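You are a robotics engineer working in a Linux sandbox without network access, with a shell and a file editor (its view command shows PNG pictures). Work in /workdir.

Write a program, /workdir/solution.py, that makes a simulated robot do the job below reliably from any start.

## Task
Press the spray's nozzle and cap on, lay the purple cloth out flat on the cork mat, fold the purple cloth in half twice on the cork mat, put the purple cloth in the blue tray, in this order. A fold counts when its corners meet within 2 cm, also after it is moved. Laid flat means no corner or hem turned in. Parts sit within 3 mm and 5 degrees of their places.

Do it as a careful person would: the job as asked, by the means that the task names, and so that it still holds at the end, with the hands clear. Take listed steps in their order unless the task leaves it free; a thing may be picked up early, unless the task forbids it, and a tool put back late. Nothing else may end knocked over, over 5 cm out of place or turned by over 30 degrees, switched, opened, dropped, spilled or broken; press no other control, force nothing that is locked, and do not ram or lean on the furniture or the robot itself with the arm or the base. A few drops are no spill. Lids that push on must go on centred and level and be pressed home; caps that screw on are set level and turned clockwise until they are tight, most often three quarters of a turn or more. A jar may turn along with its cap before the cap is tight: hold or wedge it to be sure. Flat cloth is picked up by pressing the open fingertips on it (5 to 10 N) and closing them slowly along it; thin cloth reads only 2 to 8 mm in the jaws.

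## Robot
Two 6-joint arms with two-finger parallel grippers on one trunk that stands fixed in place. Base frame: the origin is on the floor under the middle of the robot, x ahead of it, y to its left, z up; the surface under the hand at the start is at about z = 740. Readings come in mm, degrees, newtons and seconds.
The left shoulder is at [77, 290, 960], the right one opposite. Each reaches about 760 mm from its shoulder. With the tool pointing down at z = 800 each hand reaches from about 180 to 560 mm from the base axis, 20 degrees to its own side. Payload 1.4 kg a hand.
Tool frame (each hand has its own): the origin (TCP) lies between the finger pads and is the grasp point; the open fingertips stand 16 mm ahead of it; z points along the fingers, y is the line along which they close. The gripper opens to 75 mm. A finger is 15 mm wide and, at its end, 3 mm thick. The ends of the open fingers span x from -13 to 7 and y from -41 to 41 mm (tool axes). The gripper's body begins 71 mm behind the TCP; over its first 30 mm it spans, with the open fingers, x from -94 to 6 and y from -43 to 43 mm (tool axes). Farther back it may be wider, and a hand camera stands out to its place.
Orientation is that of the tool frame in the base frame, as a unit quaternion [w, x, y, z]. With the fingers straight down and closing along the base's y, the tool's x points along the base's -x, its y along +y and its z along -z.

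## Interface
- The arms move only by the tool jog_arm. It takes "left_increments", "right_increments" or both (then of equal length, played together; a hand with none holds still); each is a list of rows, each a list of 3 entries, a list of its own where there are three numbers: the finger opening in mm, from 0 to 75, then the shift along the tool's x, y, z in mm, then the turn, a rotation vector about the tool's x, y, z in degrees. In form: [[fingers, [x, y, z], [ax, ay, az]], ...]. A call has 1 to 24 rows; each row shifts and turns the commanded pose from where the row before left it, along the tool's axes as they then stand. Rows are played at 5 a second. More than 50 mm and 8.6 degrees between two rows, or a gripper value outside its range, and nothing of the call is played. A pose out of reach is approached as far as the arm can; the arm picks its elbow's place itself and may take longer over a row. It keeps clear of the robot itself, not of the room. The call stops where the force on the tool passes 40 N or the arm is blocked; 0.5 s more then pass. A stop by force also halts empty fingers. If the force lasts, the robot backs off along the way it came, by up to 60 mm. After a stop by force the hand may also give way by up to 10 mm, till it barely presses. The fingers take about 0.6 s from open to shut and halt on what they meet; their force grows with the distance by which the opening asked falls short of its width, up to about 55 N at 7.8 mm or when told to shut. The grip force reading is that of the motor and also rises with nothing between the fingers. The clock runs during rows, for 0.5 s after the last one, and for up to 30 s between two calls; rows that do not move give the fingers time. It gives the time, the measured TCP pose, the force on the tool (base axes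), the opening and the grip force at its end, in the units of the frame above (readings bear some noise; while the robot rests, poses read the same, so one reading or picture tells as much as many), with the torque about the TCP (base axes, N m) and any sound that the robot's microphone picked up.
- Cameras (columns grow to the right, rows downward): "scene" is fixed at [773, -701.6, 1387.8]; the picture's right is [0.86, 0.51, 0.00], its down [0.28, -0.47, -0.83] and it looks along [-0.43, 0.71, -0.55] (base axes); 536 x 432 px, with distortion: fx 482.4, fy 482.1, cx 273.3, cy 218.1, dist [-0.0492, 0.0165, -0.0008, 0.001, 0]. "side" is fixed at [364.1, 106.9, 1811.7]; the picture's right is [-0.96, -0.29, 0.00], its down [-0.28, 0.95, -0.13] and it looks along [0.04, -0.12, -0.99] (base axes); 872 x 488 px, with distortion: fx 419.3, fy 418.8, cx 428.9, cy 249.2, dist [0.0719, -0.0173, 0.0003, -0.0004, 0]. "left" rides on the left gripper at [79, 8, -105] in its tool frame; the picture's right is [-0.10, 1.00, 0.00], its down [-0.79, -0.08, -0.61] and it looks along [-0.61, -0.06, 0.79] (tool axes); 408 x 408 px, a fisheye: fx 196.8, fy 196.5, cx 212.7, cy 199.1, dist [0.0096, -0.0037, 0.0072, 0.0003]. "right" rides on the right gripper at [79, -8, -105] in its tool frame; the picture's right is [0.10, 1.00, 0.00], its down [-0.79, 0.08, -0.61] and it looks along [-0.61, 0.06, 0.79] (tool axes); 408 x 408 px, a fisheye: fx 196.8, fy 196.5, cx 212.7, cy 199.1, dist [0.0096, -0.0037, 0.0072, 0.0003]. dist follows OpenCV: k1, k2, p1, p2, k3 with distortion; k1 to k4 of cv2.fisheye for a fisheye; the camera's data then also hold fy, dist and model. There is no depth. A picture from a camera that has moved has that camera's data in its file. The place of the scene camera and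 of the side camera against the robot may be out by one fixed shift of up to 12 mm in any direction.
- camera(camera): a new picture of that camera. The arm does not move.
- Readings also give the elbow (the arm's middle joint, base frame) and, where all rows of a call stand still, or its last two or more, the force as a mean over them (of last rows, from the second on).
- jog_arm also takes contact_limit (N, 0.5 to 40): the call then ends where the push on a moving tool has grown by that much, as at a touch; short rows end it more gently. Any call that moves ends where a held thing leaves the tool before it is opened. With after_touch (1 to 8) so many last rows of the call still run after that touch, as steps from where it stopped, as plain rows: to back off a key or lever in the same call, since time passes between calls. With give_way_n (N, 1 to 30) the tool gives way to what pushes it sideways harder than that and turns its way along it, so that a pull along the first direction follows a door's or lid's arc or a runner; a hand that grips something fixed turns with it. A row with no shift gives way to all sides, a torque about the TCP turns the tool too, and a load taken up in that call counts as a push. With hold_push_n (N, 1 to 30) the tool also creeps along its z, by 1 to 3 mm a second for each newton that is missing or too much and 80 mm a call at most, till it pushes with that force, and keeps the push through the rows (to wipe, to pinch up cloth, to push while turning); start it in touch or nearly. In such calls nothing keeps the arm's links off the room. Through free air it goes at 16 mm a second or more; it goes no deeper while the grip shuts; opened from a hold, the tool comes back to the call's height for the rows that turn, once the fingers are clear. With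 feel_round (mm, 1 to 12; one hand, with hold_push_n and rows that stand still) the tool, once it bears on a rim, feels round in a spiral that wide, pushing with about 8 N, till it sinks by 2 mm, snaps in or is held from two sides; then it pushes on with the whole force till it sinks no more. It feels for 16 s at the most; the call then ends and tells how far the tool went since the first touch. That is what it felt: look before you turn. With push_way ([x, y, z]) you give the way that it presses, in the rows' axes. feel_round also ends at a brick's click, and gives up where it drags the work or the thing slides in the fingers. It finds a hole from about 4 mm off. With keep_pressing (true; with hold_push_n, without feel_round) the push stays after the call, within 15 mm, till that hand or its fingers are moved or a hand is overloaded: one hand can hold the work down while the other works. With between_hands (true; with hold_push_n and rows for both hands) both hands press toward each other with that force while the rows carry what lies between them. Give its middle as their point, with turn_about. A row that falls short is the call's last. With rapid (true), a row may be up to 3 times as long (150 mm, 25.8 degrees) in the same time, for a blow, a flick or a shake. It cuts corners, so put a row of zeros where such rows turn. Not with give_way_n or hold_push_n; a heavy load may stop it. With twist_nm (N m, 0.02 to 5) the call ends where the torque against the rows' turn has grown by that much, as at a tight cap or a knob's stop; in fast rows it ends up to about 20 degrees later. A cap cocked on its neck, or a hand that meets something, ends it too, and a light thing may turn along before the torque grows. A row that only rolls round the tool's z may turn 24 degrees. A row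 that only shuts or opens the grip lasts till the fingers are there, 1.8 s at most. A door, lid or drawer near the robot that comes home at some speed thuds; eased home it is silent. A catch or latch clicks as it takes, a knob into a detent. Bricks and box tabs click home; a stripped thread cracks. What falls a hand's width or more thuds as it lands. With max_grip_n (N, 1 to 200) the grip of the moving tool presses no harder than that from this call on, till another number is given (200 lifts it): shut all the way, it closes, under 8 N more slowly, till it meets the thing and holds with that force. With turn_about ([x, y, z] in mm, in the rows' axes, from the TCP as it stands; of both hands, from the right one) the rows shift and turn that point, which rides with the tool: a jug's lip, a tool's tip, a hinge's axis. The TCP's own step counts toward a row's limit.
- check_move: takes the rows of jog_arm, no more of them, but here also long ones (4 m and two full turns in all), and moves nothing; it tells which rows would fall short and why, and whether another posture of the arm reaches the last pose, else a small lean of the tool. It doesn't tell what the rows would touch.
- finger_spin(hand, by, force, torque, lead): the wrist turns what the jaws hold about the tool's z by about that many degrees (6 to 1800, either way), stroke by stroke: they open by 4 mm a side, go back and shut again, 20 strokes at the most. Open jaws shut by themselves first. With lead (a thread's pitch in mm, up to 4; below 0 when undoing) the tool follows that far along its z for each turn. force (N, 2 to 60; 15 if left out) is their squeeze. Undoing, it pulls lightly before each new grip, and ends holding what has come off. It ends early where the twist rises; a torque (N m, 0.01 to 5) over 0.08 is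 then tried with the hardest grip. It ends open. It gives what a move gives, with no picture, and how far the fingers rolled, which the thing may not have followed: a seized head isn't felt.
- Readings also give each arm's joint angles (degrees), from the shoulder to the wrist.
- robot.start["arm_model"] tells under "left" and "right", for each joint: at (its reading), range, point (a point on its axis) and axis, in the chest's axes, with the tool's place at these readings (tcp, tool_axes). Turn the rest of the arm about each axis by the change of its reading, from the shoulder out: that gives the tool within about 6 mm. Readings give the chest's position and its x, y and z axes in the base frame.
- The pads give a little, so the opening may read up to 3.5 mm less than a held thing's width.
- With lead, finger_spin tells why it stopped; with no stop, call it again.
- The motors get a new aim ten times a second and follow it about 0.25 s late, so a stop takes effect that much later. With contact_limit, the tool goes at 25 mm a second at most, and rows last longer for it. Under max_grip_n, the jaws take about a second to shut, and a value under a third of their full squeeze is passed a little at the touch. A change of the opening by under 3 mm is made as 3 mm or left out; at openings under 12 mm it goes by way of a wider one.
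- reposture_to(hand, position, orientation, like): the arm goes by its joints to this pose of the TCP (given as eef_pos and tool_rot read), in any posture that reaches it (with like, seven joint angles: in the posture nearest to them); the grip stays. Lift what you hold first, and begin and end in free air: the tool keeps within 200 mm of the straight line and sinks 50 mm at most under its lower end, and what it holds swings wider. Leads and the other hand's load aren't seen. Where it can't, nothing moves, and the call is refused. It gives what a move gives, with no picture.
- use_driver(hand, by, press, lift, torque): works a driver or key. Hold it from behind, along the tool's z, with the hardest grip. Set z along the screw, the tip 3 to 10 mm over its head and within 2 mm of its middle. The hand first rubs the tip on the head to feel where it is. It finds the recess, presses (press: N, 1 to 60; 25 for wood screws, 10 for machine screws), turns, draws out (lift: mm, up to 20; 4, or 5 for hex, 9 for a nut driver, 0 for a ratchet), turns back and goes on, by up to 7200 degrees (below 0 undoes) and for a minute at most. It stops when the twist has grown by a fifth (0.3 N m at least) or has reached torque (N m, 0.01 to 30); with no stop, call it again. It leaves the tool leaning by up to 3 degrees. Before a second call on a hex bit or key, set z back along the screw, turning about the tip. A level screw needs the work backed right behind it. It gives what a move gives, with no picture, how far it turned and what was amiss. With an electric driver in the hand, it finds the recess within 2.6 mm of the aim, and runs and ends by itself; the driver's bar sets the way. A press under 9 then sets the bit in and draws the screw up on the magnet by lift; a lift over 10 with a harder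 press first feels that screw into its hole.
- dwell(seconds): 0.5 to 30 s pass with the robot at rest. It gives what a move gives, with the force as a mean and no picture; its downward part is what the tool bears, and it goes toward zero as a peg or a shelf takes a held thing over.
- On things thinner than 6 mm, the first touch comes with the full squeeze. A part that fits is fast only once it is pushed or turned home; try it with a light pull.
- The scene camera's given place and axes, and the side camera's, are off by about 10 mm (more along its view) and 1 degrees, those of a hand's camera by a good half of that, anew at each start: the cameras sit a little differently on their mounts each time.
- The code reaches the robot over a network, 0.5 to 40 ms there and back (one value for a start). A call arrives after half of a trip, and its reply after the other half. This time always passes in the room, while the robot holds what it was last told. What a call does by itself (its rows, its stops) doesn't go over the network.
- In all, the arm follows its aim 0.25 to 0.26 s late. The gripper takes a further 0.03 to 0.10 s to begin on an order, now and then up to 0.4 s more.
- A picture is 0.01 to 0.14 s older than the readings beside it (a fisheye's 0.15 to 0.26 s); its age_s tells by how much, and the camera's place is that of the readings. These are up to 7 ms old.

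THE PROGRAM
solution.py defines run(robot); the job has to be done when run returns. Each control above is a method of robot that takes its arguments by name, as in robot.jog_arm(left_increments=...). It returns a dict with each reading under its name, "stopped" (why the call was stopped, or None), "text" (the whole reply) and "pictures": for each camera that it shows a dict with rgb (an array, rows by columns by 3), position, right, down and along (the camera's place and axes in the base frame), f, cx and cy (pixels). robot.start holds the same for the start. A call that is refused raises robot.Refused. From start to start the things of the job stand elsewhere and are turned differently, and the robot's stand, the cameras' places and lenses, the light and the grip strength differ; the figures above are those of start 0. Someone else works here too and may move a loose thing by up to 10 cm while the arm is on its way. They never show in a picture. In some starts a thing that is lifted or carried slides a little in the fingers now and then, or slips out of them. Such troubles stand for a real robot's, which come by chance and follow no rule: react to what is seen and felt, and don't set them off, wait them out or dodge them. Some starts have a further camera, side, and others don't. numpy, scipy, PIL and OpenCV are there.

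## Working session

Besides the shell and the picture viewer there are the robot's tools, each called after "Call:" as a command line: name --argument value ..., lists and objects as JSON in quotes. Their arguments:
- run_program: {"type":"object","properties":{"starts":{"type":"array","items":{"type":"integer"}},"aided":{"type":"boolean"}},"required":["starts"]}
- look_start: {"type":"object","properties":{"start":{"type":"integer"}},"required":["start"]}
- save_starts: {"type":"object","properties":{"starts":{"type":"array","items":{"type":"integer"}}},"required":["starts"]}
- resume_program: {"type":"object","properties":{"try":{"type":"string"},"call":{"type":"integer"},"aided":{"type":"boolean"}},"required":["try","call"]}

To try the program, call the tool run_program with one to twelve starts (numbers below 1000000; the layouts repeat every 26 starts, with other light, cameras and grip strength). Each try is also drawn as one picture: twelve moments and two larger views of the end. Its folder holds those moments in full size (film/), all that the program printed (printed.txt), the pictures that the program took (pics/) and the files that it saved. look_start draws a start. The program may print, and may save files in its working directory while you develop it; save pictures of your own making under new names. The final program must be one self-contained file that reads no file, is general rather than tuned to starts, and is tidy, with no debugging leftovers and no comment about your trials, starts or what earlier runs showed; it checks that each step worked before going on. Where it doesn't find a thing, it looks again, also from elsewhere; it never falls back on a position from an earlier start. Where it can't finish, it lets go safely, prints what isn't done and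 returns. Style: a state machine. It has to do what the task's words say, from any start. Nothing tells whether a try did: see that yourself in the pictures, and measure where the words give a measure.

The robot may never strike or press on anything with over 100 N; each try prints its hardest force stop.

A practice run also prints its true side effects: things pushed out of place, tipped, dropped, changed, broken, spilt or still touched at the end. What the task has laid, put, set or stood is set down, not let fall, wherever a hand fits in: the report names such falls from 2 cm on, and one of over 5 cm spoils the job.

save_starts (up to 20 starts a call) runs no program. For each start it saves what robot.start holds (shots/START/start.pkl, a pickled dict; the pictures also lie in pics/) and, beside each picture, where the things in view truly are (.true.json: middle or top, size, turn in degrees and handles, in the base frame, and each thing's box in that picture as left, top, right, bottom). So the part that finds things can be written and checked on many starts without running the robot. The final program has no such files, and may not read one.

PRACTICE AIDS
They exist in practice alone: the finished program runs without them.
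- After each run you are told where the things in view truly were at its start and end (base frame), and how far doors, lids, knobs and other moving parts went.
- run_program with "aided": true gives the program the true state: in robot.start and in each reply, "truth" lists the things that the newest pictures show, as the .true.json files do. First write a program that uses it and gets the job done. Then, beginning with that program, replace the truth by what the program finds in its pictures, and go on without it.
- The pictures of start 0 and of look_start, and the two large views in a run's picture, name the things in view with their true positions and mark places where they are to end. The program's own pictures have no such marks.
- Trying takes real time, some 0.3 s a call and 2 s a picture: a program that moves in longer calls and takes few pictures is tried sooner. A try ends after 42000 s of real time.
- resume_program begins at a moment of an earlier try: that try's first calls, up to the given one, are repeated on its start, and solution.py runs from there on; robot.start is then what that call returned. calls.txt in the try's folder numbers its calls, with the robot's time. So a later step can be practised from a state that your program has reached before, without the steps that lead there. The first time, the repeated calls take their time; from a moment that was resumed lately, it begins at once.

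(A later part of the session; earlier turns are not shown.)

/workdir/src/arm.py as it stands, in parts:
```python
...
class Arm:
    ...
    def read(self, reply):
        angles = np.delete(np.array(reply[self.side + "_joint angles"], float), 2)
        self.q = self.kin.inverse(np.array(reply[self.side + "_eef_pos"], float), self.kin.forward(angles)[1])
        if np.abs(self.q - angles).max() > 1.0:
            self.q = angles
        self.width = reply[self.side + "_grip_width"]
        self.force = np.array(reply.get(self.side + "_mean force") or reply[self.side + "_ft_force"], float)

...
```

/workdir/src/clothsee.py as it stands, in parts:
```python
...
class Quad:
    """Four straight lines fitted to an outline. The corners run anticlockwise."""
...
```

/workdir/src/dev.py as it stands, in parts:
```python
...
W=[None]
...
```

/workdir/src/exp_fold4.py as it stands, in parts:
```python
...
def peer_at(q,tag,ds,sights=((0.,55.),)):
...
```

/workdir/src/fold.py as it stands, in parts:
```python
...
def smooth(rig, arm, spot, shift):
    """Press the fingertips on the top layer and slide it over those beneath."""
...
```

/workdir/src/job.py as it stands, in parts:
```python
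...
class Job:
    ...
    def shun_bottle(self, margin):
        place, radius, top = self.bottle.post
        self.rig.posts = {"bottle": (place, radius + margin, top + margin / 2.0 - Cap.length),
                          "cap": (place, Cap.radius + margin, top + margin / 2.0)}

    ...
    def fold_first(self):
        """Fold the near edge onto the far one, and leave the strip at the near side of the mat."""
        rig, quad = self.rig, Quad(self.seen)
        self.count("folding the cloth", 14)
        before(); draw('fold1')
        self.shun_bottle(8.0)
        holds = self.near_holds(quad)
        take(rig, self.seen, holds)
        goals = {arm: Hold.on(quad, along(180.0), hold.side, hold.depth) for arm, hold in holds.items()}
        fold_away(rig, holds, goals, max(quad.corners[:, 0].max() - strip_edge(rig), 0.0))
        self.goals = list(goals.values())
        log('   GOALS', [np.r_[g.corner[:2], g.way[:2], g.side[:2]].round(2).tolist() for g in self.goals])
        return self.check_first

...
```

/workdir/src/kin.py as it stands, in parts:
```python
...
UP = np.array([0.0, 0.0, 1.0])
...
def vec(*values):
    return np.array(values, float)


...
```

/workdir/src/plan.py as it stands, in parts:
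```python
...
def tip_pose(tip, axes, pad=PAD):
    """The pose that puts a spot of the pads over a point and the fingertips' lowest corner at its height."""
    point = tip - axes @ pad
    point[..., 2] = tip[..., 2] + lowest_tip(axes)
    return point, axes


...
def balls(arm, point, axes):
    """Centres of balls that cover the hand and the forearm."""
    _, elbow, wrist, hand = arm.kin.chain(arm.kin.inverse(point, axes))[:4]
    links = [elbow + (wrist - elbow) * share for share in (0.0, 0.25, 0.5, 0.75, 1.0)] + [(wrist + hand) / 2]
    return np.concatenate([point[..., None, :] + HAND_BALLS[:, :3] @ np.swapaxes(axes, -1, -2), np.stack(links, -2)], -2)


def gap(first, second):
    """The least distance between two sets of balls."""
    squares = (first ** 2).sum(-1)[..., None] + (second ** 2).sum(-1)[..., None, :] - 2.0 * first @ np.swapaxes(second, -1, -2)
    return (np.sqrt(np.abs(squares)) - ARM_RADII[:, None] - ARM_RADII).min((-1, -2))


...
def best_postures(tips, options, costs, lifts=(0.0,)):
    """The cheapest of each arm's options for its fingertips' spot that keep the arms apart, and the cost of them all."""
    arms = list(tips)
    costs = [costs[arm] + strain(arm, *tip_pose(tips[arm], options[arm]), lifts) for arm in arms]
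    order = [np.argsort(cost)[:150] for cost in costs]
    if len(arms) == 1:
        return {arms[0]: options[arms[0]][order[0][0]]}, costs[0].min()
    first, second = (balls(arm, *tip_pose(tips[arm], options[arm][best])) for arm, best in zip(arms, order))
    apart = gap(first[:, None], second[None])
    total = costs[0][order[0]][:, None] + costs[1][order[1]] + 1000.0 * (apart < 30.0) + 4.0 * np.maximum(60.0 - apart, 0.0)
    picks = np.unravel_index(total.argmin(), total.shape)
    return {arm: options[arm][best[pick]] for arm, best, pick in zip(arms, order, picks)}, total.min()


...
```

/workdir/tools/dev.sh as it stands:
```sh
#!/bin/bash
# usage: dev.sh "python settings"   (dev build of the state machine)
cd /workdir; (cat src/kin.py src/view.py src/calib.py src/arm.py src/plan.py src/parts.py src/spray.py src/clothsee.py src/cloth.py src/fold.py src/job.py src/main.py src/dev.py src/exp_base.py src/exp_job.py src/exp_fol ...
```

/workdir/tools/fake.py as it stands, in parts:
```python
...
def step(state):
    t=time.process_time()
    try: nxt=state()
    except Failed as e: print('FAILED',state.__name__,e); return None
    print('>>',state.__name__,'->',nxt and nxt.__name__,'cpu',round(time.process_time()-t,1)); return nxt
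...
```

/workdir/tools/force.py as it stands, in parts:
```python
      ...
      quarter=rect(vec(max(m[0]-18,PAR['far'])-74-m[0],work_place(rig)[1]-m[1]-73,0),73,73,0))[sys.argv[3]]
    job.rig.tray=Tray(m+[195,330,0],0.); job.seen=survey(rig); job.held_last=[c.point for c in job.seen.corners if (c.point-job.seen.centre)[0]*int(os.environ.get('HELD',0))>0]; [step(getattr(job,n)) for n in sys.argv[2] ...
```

```bash
cd /workdir && python3 - <<'EOF'
p='/workdir/src/plan.py'; s=open(p).read()
s=s.replace('''    first, second = (balls(arm, *tip_pose(tips[arm], options[arm][best])) for arm, best in zip(arms, order))
    apart = gap(first[:, None], second[None])
''','''    apart = np.inf
    for lift in {0.0, 1.7 * lifts[-1]}:
        first, second = (balls(arm, *tip_pose(tips[arm] + UP * lift, options[arm][best])) for arm, best in zip(arms, order))
        apart = np.minimum(apart, gap(first[:, None], second[None]))
''')
open(p,'w').write(s)
EOF
tools/dev.sh "$(cat /tmp/fl)"; tools/py tools/force.py 2,3,1 take_end,fold_second stripy 2>&1 | cut -c1-200 | grep -v "corner\|GOAL\|taken\|far\|under" | tail -30
cat > /tmp/g.py <<'EOF'
import sys; sys.argv=['','2,0,3,1,18,10','check_first','stripy']
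src=open('/workdir/tools/force.py').read().replace("[step(getattr(job,n)) for n in sys.argv[2].split(',')]","test(job)")
def test(job):
    job.shun_bottle(8.); W[0]=types.SimpleNamespace(rig=job.rig); q=Quad(job.seen); rig=job.rig
    peer_at(q,'a',[vec(1,1,0),vec(1,-1,0)]); peer_at(q,'b',[vec(1,-1,0)],((0.,85.),(180.,55.)))
    for arm,d in ((rig.left,vec(1,1,0)),(rig.right,vec(1,-1,0))): smooth(rig,arm,q.corners[(q.corners@d).argmax()]-40*d,15*d)
exec(src)
EOF
tools/py /tmp/g.py 2>&1 | tail -45 | cut -c1-150
```

```text
===== 2 [388. -20. 743.]
DRAW fold2 {'r2': 'low', 'out2': 1.0, 'depth2': 20.0}
   rake [('r', 20.0, (0, 30), '[4,-4,-5]', 2.5, 0)]
    lifted (2, 29, -2) 102
>> take_end -> fold_second cpu 0.6
   lean 40.0
    arc (-8, 11, 40) 0
    down (-8, 11, 40)
    laid (0, 14, 7)
>> fold_second -> check_second cpu 0.2
===== 3 [488. -20. 743.]
DRAW fold2 {'r2': 'high', 'out2': 1.0, 'depth2': 24.0}
   rake [('r', 24.0, (0, 38), '[5,-6,-7]', 2.5, 0)]
    lifted (2, 36, -2) 114
>> take_end -> fold_second cpu 0.6
   lean 40.0
    arc (-12, 16, 40) 0
    down (-12, 16, 40)
    laid (-1, 21, 7)
>> fold_second -> check_second cpu 0.2
===== 1 [538. -70. 743.]
DRAW fold2 {'r2': 'low', 'out2': 1.0, 'depth2': 20.0}
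   rake [('r', 20.0, (0, 35), '[5,-6,-6]', 2.5, 0)]
    lifted (2, 33, -2) 108
>> take_end -> fold_second cpu 0.7
   lean 5.0
    arc (0, 18, 5) 0
    down (0, 18, 5)
    laid (0, 18, 0)
>> fold_second -> check_second cpu 0.2
===== 2 [388. -20. 743.]
Traceback (most recent call last):
  File "/tmp/g.py", line 5, in test
    peer_at(q,'a',[vec(1,1,0),vec(1,-1,0)]); peer_at(q,'b',[vec(1,-1,0)],((0.,85.),(180.,55.)))
    ~~~~~~~^^^^^^^^^^^^^^^^^^^^^^^^^^^^^^^^
  File "<string>", line 2740, in peer_at
  File "<string>", line 2655, in eye_on
  File "<string>", line 569, in look
  File "<string>", line 563, in glimpse
  File "<string>", line 2384, in __init__
AttributeError: 'types.SimpleNamespace' object has no attribute 'truth'
```

```bash
cd /workdir && sed -i 's/SimpleNamespace(rig=job.rig)/SimpleNamespace(rig=job.rig,truth={})/' /tmp/g.py && tools/py /tmp/g.py 2>&1 | tail -45 | cut -c1-150; sed -n 15,45p src/dev.py | cut -c1-200
```

```text
===== 2 [388. -20. 743.]
   closeup a 45 59 152
   closeup a -45 59 152
   closeup b 151 89 159
   closeup b 134 51 168
   smooth left (-29, 10) [15,15,0] [14,16,2] [0,0,0]
   smooth right (29, 10) [15,-15,0] [14,-16,2] [0,0,0]
===== 0 [438. -20. 743.]
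   closeup a 45 59 152
   closeup a -44 74 155
   closeup b 155 89 159
   closeup b 134 50 168
   smooth left (-29, 10) [15,15,0] [14,16,2] [0,0,0]
   smooth right (29, 10) [15,-15,0] [14,-16,2] [0,0,0]
===== 3 [488. -20. 743.]
   closeup a 44 58 152
   closeup a -45 59 152
   closeup b 146 89 159
   closeup b 134 51 168
   smooth left (-29, 10) [15,15,0] [14,16,2] [0,0,0]
   smooth right (29, 10) [15,-15,0] [14,-16,2] [0,0,0]
===== 1 [538. -70. 743.]
   closeup a 45 58 152
   closeup a -45 59 152
   closeup b 154 89 159
   closeup b 135 51 168
   smooth left (-29, 10) [15,15,0] [14,16,2] [0,0,0]
   smooth right (22, 10) [15,-15,0] [14,-15,2] [0,0,0]
===== 18 [438.  30. 743.]
   closeup a 44 59 152
   closeup a -44 59 152
   closeup b 135 89 159
   closeup b 135 51 168
   smooth left (-29, 10) [15,15,0] [14,16,2] [0,0,0]
   smooth right (37, 10) [15,-15,0] [14,-16,2] [0,0,0]
===== 10 [538. -20. 743.]
   closeup a 44 58 152
   closeup a -45 59 152
   closeup b 138 89 159
   closeup b 134 51 168
   smooth left (-22, 10) [15,15,0] [14,15,2] [0,0,0]
   smooth right (22, 10) [15,-15,0] [14,-15,2] [0,0,0]
            if n!='camera': CALLS.append((NCALL[0],n,k,{a:b for a,b in r.items() if a not in('pictures','truth','text')}))
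            if r.get('stopped'): log('STOP',n,r['stopped'])
            for l in r.get('text','').split('\n'):
                if l and not l.startswith(('t:','left_','right_','chest','left joints','right joints','stopped in row','stops so far','hardest press')) and n!='camera': log('TEXT',l[:300])
            return r
        return f
SHOTS=[]
_View=View
class View(_View):
    def __init__(s,p):
        super().__init__(p); s.pic=p; s.n=NCALL[0]; s.tag=''
        w=W[0]
        if w is not None:
            s.truth=dict(w.truth)
            if w.rig is not None and w.rig.mat is not None: s.arms={a.side:(a.pose,a.width,a.q,a.model.camera_mount()) for a in w.rig.arms}
        SHOTS.append(s)
        if len(SHOTS)>12: SHOTS[-12]=types.SimpleNamespace(**{k:v for k,v in SHOTS[-12].__dict__.items() if k!='image' and (k!='pic' or SHOTS[-12].tag or globals().get('ALLSHOTS'))})
W=[None]
def dump():
    rig=W[0].rig
    for s in SHOTS:
        if hasattr(s,'pic') and s.pic['rgb'].ndim==3:
            s.pic=dict(s.pic,rgb=cv2.imencode('.png' if s.fisheye and not s.tag.startswith(('corner','survey_look')) else '.jpg',np.ascontiguousarray(s.pic['rgb'][...,::-1]))[1].ravel())
    pickle.dump(({a:b for a,b in W[0].start.items() if a not in('pictures','truth','text')},CALLS),open('calls.pkl','wb'))
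    pickle.dump(dict(mat=(rig.mat.centre,rig.mat.axes) if rig and rig.mat else None,shots=[{k:v for k,v in s.__dict__.items() if k in('pic','n','tag','truth','arms','origin','axes','mount')} for s in 
def T(name):
    return [t for n,t in W[0].truth.items() if name in n][0]
def world(p):
    m=W[0].rig.mat
    return m.centre+(np.array(p,float)-MATTRUE[0])@m.axes.T
MATTRUE=[None]
```

Call:
run_program --starts '[4,7,8,9,11,12,14,15,16,19,20,25]' --aided true

```text
start 4: the program ran to its end; ended at 1301 s after 855 calls; force stops 0; side effects: none; picture: runs/119_start4/film.png
truly, at the start (base frame, mm): screen spray bottle middle [515.0, -283.0, 797.0], turned 98.0 degrees; black spray nozzle middle [438.0, -335.0, 748.0], turned 107.0 degrees; teal spray cap middle [590.0, -305.0, 753.0], turned -175.0 degrees; purple cloth middle [493.0, 298.0, 759.0], its own corners [[562.0, 332.0, 746.0], [539.0, 253.0, 741.0], [437.0, 276.0, 741.0], [420.0, 395.0, 741.0]], 26% lying open; cork mat top [538.0, -70.0, 743.0], turned -90.0 degrees; blue tray top [733.0, 260.0, 744.0], turned -90.0 degrees
truly, at the end (base frame, mm): screen spray bottle middle [515.0, -283.0, 797.0], turned 98.0 degrees; black spray nozzle middle [438.0, -335.0, 748.0], turned 107.0 degrees; teal spray cap middle [590.0, -305.0, 753.0], turned -175.0 degrees; purple cloth middle [450.0, -122.0, 748.0], its own corners [[525.0, -190.0, 759.0], [515.0, -169.0, 763.0], [515.0, -187.0, 745.0], [507.0, -187.0, 757.0]], 27% lying open; cork mat top [538.0, -70.0, 743.0], turned -90.0 degrees; blue tray top [733.0, 262.0, 744.0], turned -90.0 degrees; small parts board middle [563.0, -456.0, 746.0], turned -90.0 degrees; new display middle [491.0, -456.0, 755.0],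 turned -90.0 degrees; cracked display middle [558.0, -607.0, 775.0], turned -90.0 degrees; blue keypad cover middle [558.0, -633.0, 777.0], turned -90.0 degrees

start 7: the program ran to its end; ended at 1311 s after 834 calls; force stops 0; side effects: none; picture: runs/119_start7/film.png
truly, at the start (base frame, mm): screen spray bottle middle [505.0, -296.0, 797.0], turned -22.0 degrees; black spray nozzle middle [681.0, -186.0, 748.0], turned -71.0 degrees; teal spray cap middle [388.0, -263.0, 753.0], turned 121.0 degrees; purple cloth middle [397.0, 373.0, 760.0], its own corners [[476.0, 394.0, 754.0], [451.0, 316.0, 742.0], [315.0, 346.0, 741.0], [345.0, 479.0, 743.0]], 28% lying open; cork mat top [438.0, -20.0, 743.0], turned -90.0 degrees; blue tray top [633.0, 310.0, 744.0], turned -90.0 degrees; new display middle [391.0, -406.0, 755.0], turned -90.0 degrees; cracked display middle [458.0, -557.0, 775.0], turned -90.0 degrees; blue keypad cover middle [458.0, -583.0, 777.0], turned -90.0 degrees; small parts board middle [463.0, -406.0, 746.0], turned -90.0 degrees; blue tray middle [633.0, 310.0, 755.0], turned -90.0 degrees; red scrap tray middle [463.0, -751.0, 752.0], turned -90.0 degrees
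truly, at the end (base frame, mm): screen spray bottle middle [505.0, -296.0, 797.0], turned -22.0 degrees; black spray nozzle middle [681.0, -186.0, 748.0], turned -71.0 degrees; teal spray cap middle [388.0, -263.0, 753.0], turned 121.0 degrees; purple cloth middle [377.0, -99.0, 750.0], its own corners [[451.0, -162.0, 744.0], [444.0, -167.0, 744.0], [446.0, -170.0, 759.0], [437.0, -159.0, 767.0]], 26% lying open; cork mat top [438.0, -20.0, 743.0], turned -90.0 degrees; blue tray top [633.0, 311.0, 744.0], turned -90.0 degrees; small parts board middle [463.0, -406.0, 746.0], turned -90.0 degrees; new display middle [391.0, -406.0, 755.0], turned -90.0 degrees; cracked display middle [458.0, -557.0, 775.0], turned -90.0 degrees; blue keypad cover middle [458.0, -583.0, 777.0], turned -90.0 degrees; blue tray middle [633.0, 311.0, 755.0], turned -90.0 degrees

start 8: the program ran to its end; ended at 1316 s after 809 calls; force stops 0; side effects: none; picture: runs/119_start8/film.png
truly, at the start (base frame, mm): screen spray bottle middle [421.0, -311.0, 797.0], turned 146.0 degrees; black spray nozzle middle [319.0, -321.0, 748.0], turned -52.0 degrees; teal spray cap middle [642.0, -341.0, 753.0], turned -154.0 degrees; purple cloth middle [400.0, 219.0, 758.0], its own corners [[483.0, 238.0, 741.0], [443.0, 160.0, 741.0], [324.0, 205.0, 741.0], [348.0, 337.0, 741.0]], 30% lying open; cork mat top [438.0, -70.0, 743.0], turned -90.0 degrees; blue tray top [633.0, 260.0, 744.0], turned -90.0 degrees; new display middle [391.0, -456.0, 755.0], turned -90.0 degrees; cracked display middle [458.0, -607.0, 775.0], turned -90.0 degrees; small parts board middle [463.0, -456.0, 746.0], turned -90.0 degrees; blue keypad cover middle [458.0, -633.0, 777.0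], turned -90.0 degrees
truly, at the end (base frame, mm): screen spray bottle middle [421.0, -311.0, 797.0], turned 146.0 degrees; black spray nozzle middle [319.0, -321.0, 748.0], turned -52.0 degrees; teal spray cap middle [642.0, -341.0, 753.0], turned -154.0 degrees; purple cloth middle [435.0, -54.0, 746.0], its own corners [[580.0, 90.0, 744.0], [568.0, -187.0, 744.0], [298.0, -196.0, 744.0], [293.0, 85.0, 756.0]], 96% lying open; cork mat top [438.0, -70.0, 743.0], turned -90.0 degrees; blue tray top [633.0, 262.0, 744.0], turned -90.0 degrees; blue tray middle [633.0, 262.0, 755.0], turned -90.0 degrees; small parts board middle [463.0, -456.0, 746.0], turned -90.0 degrees; new display middle [391.0, -456.0, 755.0], turned -90.0 degrees; cracked display middle [458.0, -607.0, 775.0], turned -90.0 degrees; keypad cellphone leaflet middle [697.0, -633.0, 873.0], turned -90.0 degrees; blue keypad cover middle [458.0, -633.0, 777.0], turned -90.0 degrees

start 9: the program ran to its end; ended at 1332 s after 808 calls; force stops 0; side effects: none; picture: runs/119_start9/film.png
truly, at the start (base frame, mm): screen spray bottle middle [411.0, -402.0, 797.0], turned 3.0 degrees; black spray nozzle middle [370.0, -285.0, 748.0], turned 41.0 degrees; teal spray cap middle [592.0, -337.0, 753.0], turned -72.0 degrees; purple cloth middle [469.0, 280.0, 760.0], its own corners [[550.0, 273.0, 742.0], [493.0, 208.0, 741.0], [391.0, 303.0, 741.0], [492.0, 371.0, 741.0]], 26% lying open; cork mat top [538.0, -70.0, 743.0], turned -90.0 degrees; blue tray top [733.0, 260.0, 744.0], turned -90.0 degrees; new display middle [491.0, -456.0, 755.0], turned -90.0 degrees; cracked display middle [558.0, -607.0, 775.0], turned -90.0 degrees; blue keypad cover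 middle [558.0, -633.0, 777.0], turned -90.0 degrees; small parts board middle [563.0, -456.0, 746.0], turned -90.0 degrees
truly, at the end (base frame, mm): screen spray bottle middle [411.0, -402.0, 797.0], turned 3.0 degrees; black spray nozzle middle [370.0, -285.0, 748.0], turned 41.0 degrees; teal spray cap middle [592.0, -337.0, 753.0], turned -72.0 degrees; purple cloth middle [503.0, -41.0, 745.0], its own corners [[653.0, -179.0, 746.0], [366.0, -187.0, 752.0], [352.0, 100.0, 743.0], [621.0, 87.0, 744.0]], 97% lying open; cork mat top [538.0, -70.0, 743.0], turned -90.0 degrees; blue tray top [733.0, 262.0, 744.0], turned -91.0 degrees; blue tray middle [733.0, 262.0, 755.0], turned -91.0 degrees; small parts board middle [563.0, -456.0, 746.0], turned -90.0 degrees; new display middle [491.0, -456.0, 755.0], turned -90.0 degrees; cracked display middle [558.0, -607.0, 775.0], turned -90.0 degrees; blue keypad cover middle [558.0, -633.0, 777.0], turned -90.0 degrees; keypad cellphone leaflet middle [797.0, -633.0, 873.0], turned -90.0 degrees

start 11: the program ran to its end; ended at 1307 s after 844 calls; force stops 0; side effects: none; picture: runs/119_start11/film.png
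truly, at the start (base frame, mm): screen spray bottle middle [593.0, -276.0, 797.0], turned 165.0 degrees; black spray nozzle middle [410.0, -289.0, 748.0], turned -45.0 degrees; teal spray cap middle [365.0, -291.0, 753.0], turned 80.0 degrees; purple cloth middle [426.0, 292.0, 759.0], its own corners [[509.0, 292.0, 741.0], [466.0, 216.0, 741.0], [358.0, 305.0, 741.0], [449.0, 390.0, 741.0]], 27% lying open; cork mat top [488.0, -20.0, 743.0], turned -90.0 degrees; blue tray top [683.0, 310.0, 744.0], turned -90.0 degrees; new display middle [441.0, -406.0, 755.0], turned -90.0 degrees; steel display retainer middle [508.0, -557.0, 775.0], turned -90.0 degrees; cracked display middle [508.0, -557.0, 775.0], turned -90.0 degrees; blue keypad cover middle [508.0, -583.0, 777.0], turned -90.0 degrees; small parts board middle [513.0, -406.0, 746.0], turned -90.0 degrees
truly, at the end (base frame, mm): screen spray bottle middle [593.0, -276.0, 797.0], turned 165.0 degrees; black spray nozzle middle [410.0, -289.0, 748.0], turned -45.0 degrees; teal spray cap middle [365.0, -291.0, 753.0], turned 80.0 degrees; purple cloth middle [541.0, -12.0, 749.0], its own corners [[489.0, -191.0, 753.0], [555.0, -72.0, 755.0], [582.0, 163.0, 758.0], [401.0, 81.0, 744.0]], 58% lying open; cork mat top [488.0, -20.0, 743.0], turned -90.0 degrees; blue tray top [685.0, 317.0, 744.0], turned -92.0 degrees; blue tray middle [685.0, 317.0, 755.0], turned -92.0 degrees; small parts board middle [513.0, -406.0, 746.0], turned -90.0 degrees; new display middle [441.0, -406.0, 755.0], turned -90.0 degrees; steel display retainer middle [508.0, -557.0, 775.0], turned -90.0 degrees; cracked display middle [508.0, -557.0, 775.0], turned -90.0 degrees; blue keypad cover middle [508.0, -583.0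, 777.0], turned -90.0 degrees; keypad cellphone leaflet middle [747.0, -583.0, 873.0], turned -90.0 degrees

start 12: the program ran to its end; ended at 1331 s after 824 calls; force stops 0; side effects: none; picture: runs/119_start12/film.png
truly, at the start (base frame, mm): screen spray bottle middle [421.0, -286.0, 797.0], turned 59.0 degrees; black spray nozzle middle [697.0, -268.0, 748.0], turned -175.0 degrees; teal spray cap middle [570.0, -238.0, 753.0], turned 137.0 degrees; purple cloth middle [417.0, 320.0, 758.0], its own corners [[500.0, 334.0, 741.0], [463.0, 258.0, 742.0], [325.0, 313.0, 741.0], [362.0, 434.0, 741.0]], 30% lying open; cork mat top [488.0, -20.0, 743.0], turned -90.0 degrees; blue tray top [683.0, 310.0, 744.0], turned -90.0 degrees; new display middle [441.0, -406.0, 755.0], turned -90.0 degrees; cracked display middle [508.0, -557.0, 775.0], turned -90.0 degrees; blue keypad cover middle [508.0, -583.0, 777.0], turned -90.0 degrees; small parts board middle [513.0, -406.0, 746.0], turned -90.0 degrees
truly, at the end (base frame, mm): screen spray bottle middle [421.0, -286.0, 797.0], turned 59.0 degrees; black spray nozzle middle [699.0, -270.0, 748.0], turned 169.0 degrees; teal spray cap middle [570.0, -238.0, 753.0], turned 137.0 degrees; purple cloth middle [424.0, -80.0, 750.0], its own corners [[507.0, -128.0, 769.0], [485.0, -143.0, 744.0], [488.0, -133.0, 748.0], [494.0, -151.0, 755.0]], 27% lying open; cork mat top [488.0, -20.0, 743.0], turned -90.0 degrees; blue tray top [683.0, 310.0, 744.0], turned -90.0 degrees; new display middle [441.0, -406.0, 755.0], turned -90.0 degrees; small parts board middle [513.0, -406.0, 746.0], turned -90.0 degrees

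start 14: the program ran to its end; ended at 1314 s after 796 calls; force stops 0; side effects: none; picture: runs/119_start14/film.png
truly, at the start (base frame, mm): screen spray bottle middle [409.0, -350.0, 797.0], turned 107.0 degrees; black spray nozzle middle [627.0, -317.0, 748.0], turned -90.0 degrees; teal spray cap middle [512.0, -310.0, 753.0], turned -104.0 degrees; purple cloth middle [468.0, 234.0, 758.0], its own corners [[550.0, 239.0, 741.0], [497.0, 161.0, 742.0], [394.0, 242.0, 741.0], [462.0, 338.0, 741.0]], 26% lying open; cork mat top [538.0, -70.0, 743.0], turned -90.0 degrees; blue tray top [733.0, 260.0, 744.0], turned -90.0 degrees; new display middle [491.0, -456.0, 755.0], turned -90.0 degrees; cracked display middle [558.0, -607.0, 775.0], turned -90.0 degrees; small parts board middle [563.0, -456.0, 746.0], turned -90.0 degrees; blue keypad cover middle [558.0, -633.0, 777.0], turned -90.0 degrees
truly, at the end (base frame, mm): screen spray bottle middle [409.0, -350.0, 797.0], turned 107.0 degrees; black spray nozzle middle [627.0, -317.0, 748.0], turned -90.0 degrees; teal spray cap middle [512.0, -310.0, 753.0], turned -104.0 degrees; purple cloth middle [481.0, -45.0, 747.0], its own corners [[463.0, -170.0, 752.0], [414.0, 106.0, 756.0], [628.0, 87.0, 744.0], [571.0, -195.0, 744.0]], 73% lying open; cork mat top [538.0, -70.0, 743.0], turned -90.0 degrees; blue tray top [733.0, 266.0, 744.0], turned -92.0 degrees; new display middle [491.0, -456.0, 755.0], turned -90.0 degrees; small parts board middle [563.0, -456.0, 746.0], turned -90.0 degrees; blue tray middle [733.0, 266.0, 755.0], turned -92.0 degrees

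start 15: the program ran to its end; ended at 1301 s after 796 calls; force stops 0; side effects: none; picture: runs/119_start15/film.png
truly, at the start (base frame, mm): screen spray bottle middle [508.0, -316.0, 797.0], turned 51.0 degrees; black spray nozzle middle [395.0, -326.0, 748.0], turned -157.0 degrees; teal spray cap middle [304.0, -304.0, 753.0], turned -119.0 degrees; purple cloth middle [384.0, 272.0, 759.0], its own corners [[462.0, 310.0, 755.0], [441.0, 230.0, 741.0], [299.0, 249.0, 741.0], [302.0, 367.0, 751.0]], 29% lying open; cork mat top [438.0, -70.0, 743.0], turned -90.0 degrees; blue tray top [633.0, 260.0, 744.0], turned -90.0 degrees; new display middle [391.0, -456.0, 755.0], turned -90.0 degrees; cracked display middle [458.0, -607.0, 775.0], turned -90.0 degrees; blue keypad cover middle [458.0, -633.0, 777.0], turned -90.0 degrees; small parts board middle [463.0, -456.0, 746.0], turned -90.0 degrees
truly, at the end (base frame, mm): screen spray bottle middle [508.0, -316.0, 797.0], turned 51.0 degrees; black spray nozzle middle [395.0, -326.0, 748.0], turned -157.0 degrees; teal spray cap middle [304.0, -304.0, 753.0], turned -119.0 degrees; purple cloth middle [362.0, -46.0, 746.0], its own corners [[436.0, -183.0, 744.0], [413.0, 111.0, 744.0], [436.0, 99.0, 757.0], [438.0, -181.0, 747.0]], 50% lying open; cork mat top [438.0, -70.0, 743.0], turned -90.0 degrees; blue tray top [635.0, 267.0, 744.0], turned -91.0 degrees; small parts board middle [463.0, -456.0, 746.0], turned -90.0 degrees; new display middle [391.0, -456.0, 755.0], turned -90.0 degrees; cracked display middle [458.0, -607.0, 775.0], turned -90.0 degrees; blue tray middle [635.0, 267.0, 755.0], turned -91.0 degrees

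start 16: the program ran to its end; ended at 1316 s after 843 calls; force stops 0; side effects: cl cloth is still touched; picture: runs/119_start16/film.png
truly, at the start (base frame, mm): screen spray bottle middle [425.0, -261.0, 797.0], turned 76.0 degrees; black spray nozzle middle [394.0, -315.0, 748.0], turned -15.0 degrees; teal spray cap middle [343.0, -309.0, 753.0], turned 44.0 degrees; purple cloth middle [433.0, 327.0, 758.0], its own corners [[515.0, 337.0, 750.0], [482.0, 262.0, 742.0], [354.0, 322.0, 741.0], [361.0, 436.0, 741.0]], 29% lying open; cork mat top [488.0, -20.0, 743.0], turned -90.0 degrees; blue tray top [683.0, 310.0, 744.0], turned -90.0 degrees; new display middle [441.0, -406.0, 755.0], turned -90.0 degrees
truly, at the end (base frame, mm): screen spray bottle middle [425.0, -261.0, 797.0], turned 76.0 degrees; black spray nozzle middle [394.0, -315.0, 748.0], turned -15.0 degrees; teal spray cap middle [343.0, -309.0, 753.0], turned 44.0 degrees; purple cloth middle [389.0, 13.0, 749.0], its own corners [[463.0, -127.0, 754.0], [458.0, -125.0, 753.0], [440.0, 127.0, 800.0], [442.0, 127.0, 783.0]], 47% lying open; cork mat top [488.0, -20.0, 743.0], turned -90.0 degrees; blue tray top [683.0, 310.0, 744.0], turned -90.0 degrees; blue tray middle [683.0, 310.0, 755.0], turned -90.0 degrees

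start 19: the program ran to its end; ended at 1313 s after 836 calls; force stops 0; side effects: none; picture: runs/119_start19/film.png
truly, at the start (base frame, mm): screen spray bottle middle [672.0, -320.0, 797.0], turned -100.0 degrees; black spray nozzle middle [499.0, -357.0, 748.0], turned 77.0 degrees; teal spray cap middle [400.0, -345.0, 753.0], turned -159.0 degrees; purple cloth middle [443.0, 279.0, 760.0], its own corners [[512.0, 337.0, 746.0], [509.0, 250.0, 741.0], [369.0, 229.0, 741.0], [363.0, 367.0, 741.0]], 28% lying open; cork mat top [488.0, -70.0, 743.0], turned -90.0 degrees; blue tray top [683.0, 260.0, 744.0], turned -90.0 degrees; new display middle [441.0, -456.0, 755.0], turned -90.0 degrees; cracked display middle [508.0, -607.0, 775.0], turned -90.0 degrees; small parts board middle [513.0, -456.0, 746.0], turned -90.0 degrees; blue keypad cover middle [508.0, -633.0, 777.0], turned -90.0 degrees
truly, at the end (base frame, mm): screen spray bottle middle [672.0, -320.0, 797.0], turned -100.0 degrees; black spray nozzle middle [499.0, -357.0, 748.0], turned 77.0 degrees; teal spray cap middle [400.0, -345.0, 753.0], turned -159.0 degrees; purple cloth middle [392.0, -10.0, 750.0], its own corners [[551.0, -109.0, 744.0], [316.0, -152.0, 744.0], [423.0, 36.0, 744.0], [456.0, 164.0, 741.0]], 67% lying open; cork mat top [488.0, -70.0, 743.0], turned -90.0 degrees; blue tray top [683.0, 261.0, 744.0], turned -90.0 degrees; new display middle [441.0, -456.0, 755.0], turned -90.0 degrees; small parts board middle [513.0, -456.0, 746.0], turned -90.0 degrees; blue tray middle [683.0, 261.0, 755.0], turned -90.0 degrees; cracked display middle [508.0, -607.0, 775.0], turned -90.0 degrees

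start 20: the program did not end by itself; ended at 1245 s after 839 calls; force stops 0; side effects: none; picture: runs/119_start20/film.png
truly, at the start (base frame, mm): screen spray bottle middle [487.0, -238.0, 797.0], turned 52.0 degrees; black spray nozzle middle [279.0, -306.0, 748.0], turned 18.0 degrees; teal spray cap middle [318.0, -258.0, 753.0], turned 170.0 degrees; purple cloth middle [396.0, 328.0, 759.0], its own corners [[471.0, 355.0, 751.0], [472.0, 278.0, 745.0], [331.0, 305.0, 741.0], [322.0, 425.0, 741.0]], 29% lying open; cork mat top [438.0, 30.0, 743.0], turned -90.0 degrees; blue tray top [633.0, 360.0, 744.0], turned -90.0 degrees; new display middle [391.0, -356.0, 755.0], turned -90.0 degrees; cracked display middle [458.0, -507.0, 775.0], turned -90.0 degrees; blue keypad cover middle [458.0, -533.0, 777.0], turned -90.0 degrees; small parts board middle [463.0, -356.0, 746.0], turned -90.0 degrees; red scrap tray middle [463.0, -701.0, 752.0], turned -90.0 degrees
truly, at the end (base frame, mm): screen spray bottle middle [487.0, -238.0, 797.0], turned 52.0 degrees; black spray nozzle middle [279.0, -306.0, 748.0], turned 18.0 degrees; teal spray cap middle [318.0, -258.0, 753.0], turned 170.0 degrees; purple cloth middle [498.0, -22.0, 750.0], its own corners [[542.0, -156.0, 751.0], [464.0, 93.0, 755.0], [584.0, 125.0, 746.0], [561.0, -151.0, 744.0]], 47% lying open; cork mat top [438.0, 30.0, 743.0], turned -90.0 degrees; blue tray top [633.0, 360.0, 744.0], turned -90.0 degrees; new display middle [391.0, -356.0, 755.0], turned -90.0 degrees; small parts board middle [463.0, -356.0, 746.0], turned -90.0 degrees; blue tray middle [633.0, 360.0, 755.0], turned -90.0 degrees

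start 25: the program ran to its end; ended at 1341 s after 865 calls; force stops 0; side effects: none; picture: runs/119_start25/film.png
truly, at the start (base frame, mm): screen spray bottle middle [569.0, -258.0, 797.0], turned -57.0 degrees; black spray nozzle middle [456.0, -266.0, 748.0], turned 65.0 degrees; teal spray cap middle [392.0, -280.0, 753.0], turned 72.0 degrees; purple cloth middle [419.0, 310.0, 760.0], its own corners [[486.0, 360.0, 741.0], [466.0, 270.0, 741.0], [346.0, 292.0, 741.0], [361.0, 407.0, 742.0]], 25% lying open; cork mat top [488.0, -20.0, 743.0], turned -90.0 degrees; blue tray top [683.0, 310.0, 744.0], turned -90.0 degrees; new display middle [441.0, -406.0, 755.0], turned -90.0 degrees; cracked display middle [508.0, -557.0, 775.0], turned -90.0 degrees; blue keypad cover middle [508.0, -583.0, 777.0], turned -90.0 degrees; small parts board middle [513.0, -406.0, 746.0], turned -90.0 degrees
truly, at the end (base frame, mm): screen spray bottle middle [569.0, -258.0, 797.0], turned -57.0 degrees; black spray nozzle middle [456.0, -266.0, 748.0], turned 65.0 degrees; teal spray cap middle [392.0, -280.0, 753.0], turned 72.0 degrees; purple cloth middle [400.0, 9.0, 746.0], its own corners [[458.0, 147.0, 744.0], [485.0, 136.0, 745.0], [448.0, -130.0, 771.0], [453.0, -132.0, 754.0]], 51% lying open; cork mat top [488.0, -20.0, 743.0], turned -90.0 degrees; blue tray top [683.0, 311.0, 744.0], turned -90.0 degrees; blue tray middle [683.0, 311.0, 755.0], turned -90.0 degrees; new display middle [441.0, -406.0, 755.0], turned -90.0 degrees; small parts board middle [513.0, -406.0, 746.0], turned -90.0 degrees; cracked display middle [508.0, -557.0, 775.0], turned -90.0 degrees
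```

```bash
cd /workdir; ls; ls -d runs/119_* 2>/dev/null | head -20; wc -l src/*.py
```

```text
__pycache__
pics
runs
shots
solution.py
src
start0
tools
view
runs/119_start11
runs/119_start12
runs/119_start14
runs/119_start15
runs/119_start16
runs/119_start19
runs/119_start20
runs/119_start25
runs/119_start4
runs/119_start7
runs/119_start8
runs/119_start9
   191 src/arm.py
    42 src/arm0.py
   188 src/arm_ctx20.py
   223 src/calib.py
   328 src/cloth.py
   289 src/cloth_ctx15.py
   325 src/cloth_ctx20.py
   130 src/clothsee.py
   100 src/dev.py
    14 src/dev0.py
    87 src/exp_base.py
   136 src/exp_classic.py
    66 src/exp_corner.py
    27 src/exp_damage.py
    43 src/exp_diag.py
    31 src/exp_diag2.py
    11 src/exp_edge.py
    42 src/exp_fold.py
   104 src/exp_fold2.py
   138 src/exp_fold3.py
    37 src/exp_fold4.py
    42 src/exp_job.py
    57 src/exp_lift2.py
     7 src/exp_low.py
    25 src/exp_mirror.py
    47 src/exp_mount.py
   124 src/exp_old2.py
    27 src/exp_prim.py
    43 src/exp_rake.py
    26 src/exp_rel.py
    38 src/exp_scoop.py
     7 src/exp_spray.py
    35 src/exp_sq.py
    65 src/exp_tow.py
    16 src/exp_two.py
    21 src/exp_watch.py
   294 src/fold.py
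   176 src/fold_crease.py
   228 src/fold_ctx10.py
   305 src/fold_ctx15.py
   301 src/fold_ctx16.py
   286 src/fold_ctx18.py
   297 src/fold_ctx19.py
   281 src/fold_ctx20.py
   309 src/fold_ctx21.py
   176 src/fold_old.py
   208 src/fold_slay.py
   242 src/fold_twohand.py
   327 src/job.py
   301 src/job_crease.py
   302 src/job_ctx10.py
   320 src/job_ctx15.py
   327 src/job_ctx16.py
   324 src/job_ctx18.py
   326 src/job_ctx19.py
   327 src/job_ctx20.py
   328 src/job_ctx21.py
   302 src/job_old.py
   302 src/job_slay.py
   138 src/kin.py
    26 src/main.py
   183 src/parts.py
   184 src/plan.py
   162 src/plan_ctx20.py
   142 src/slay.py
   262 src/spray.py
   262 src/spray_ctx20.py
    70 src/view.py
 11150 total
```

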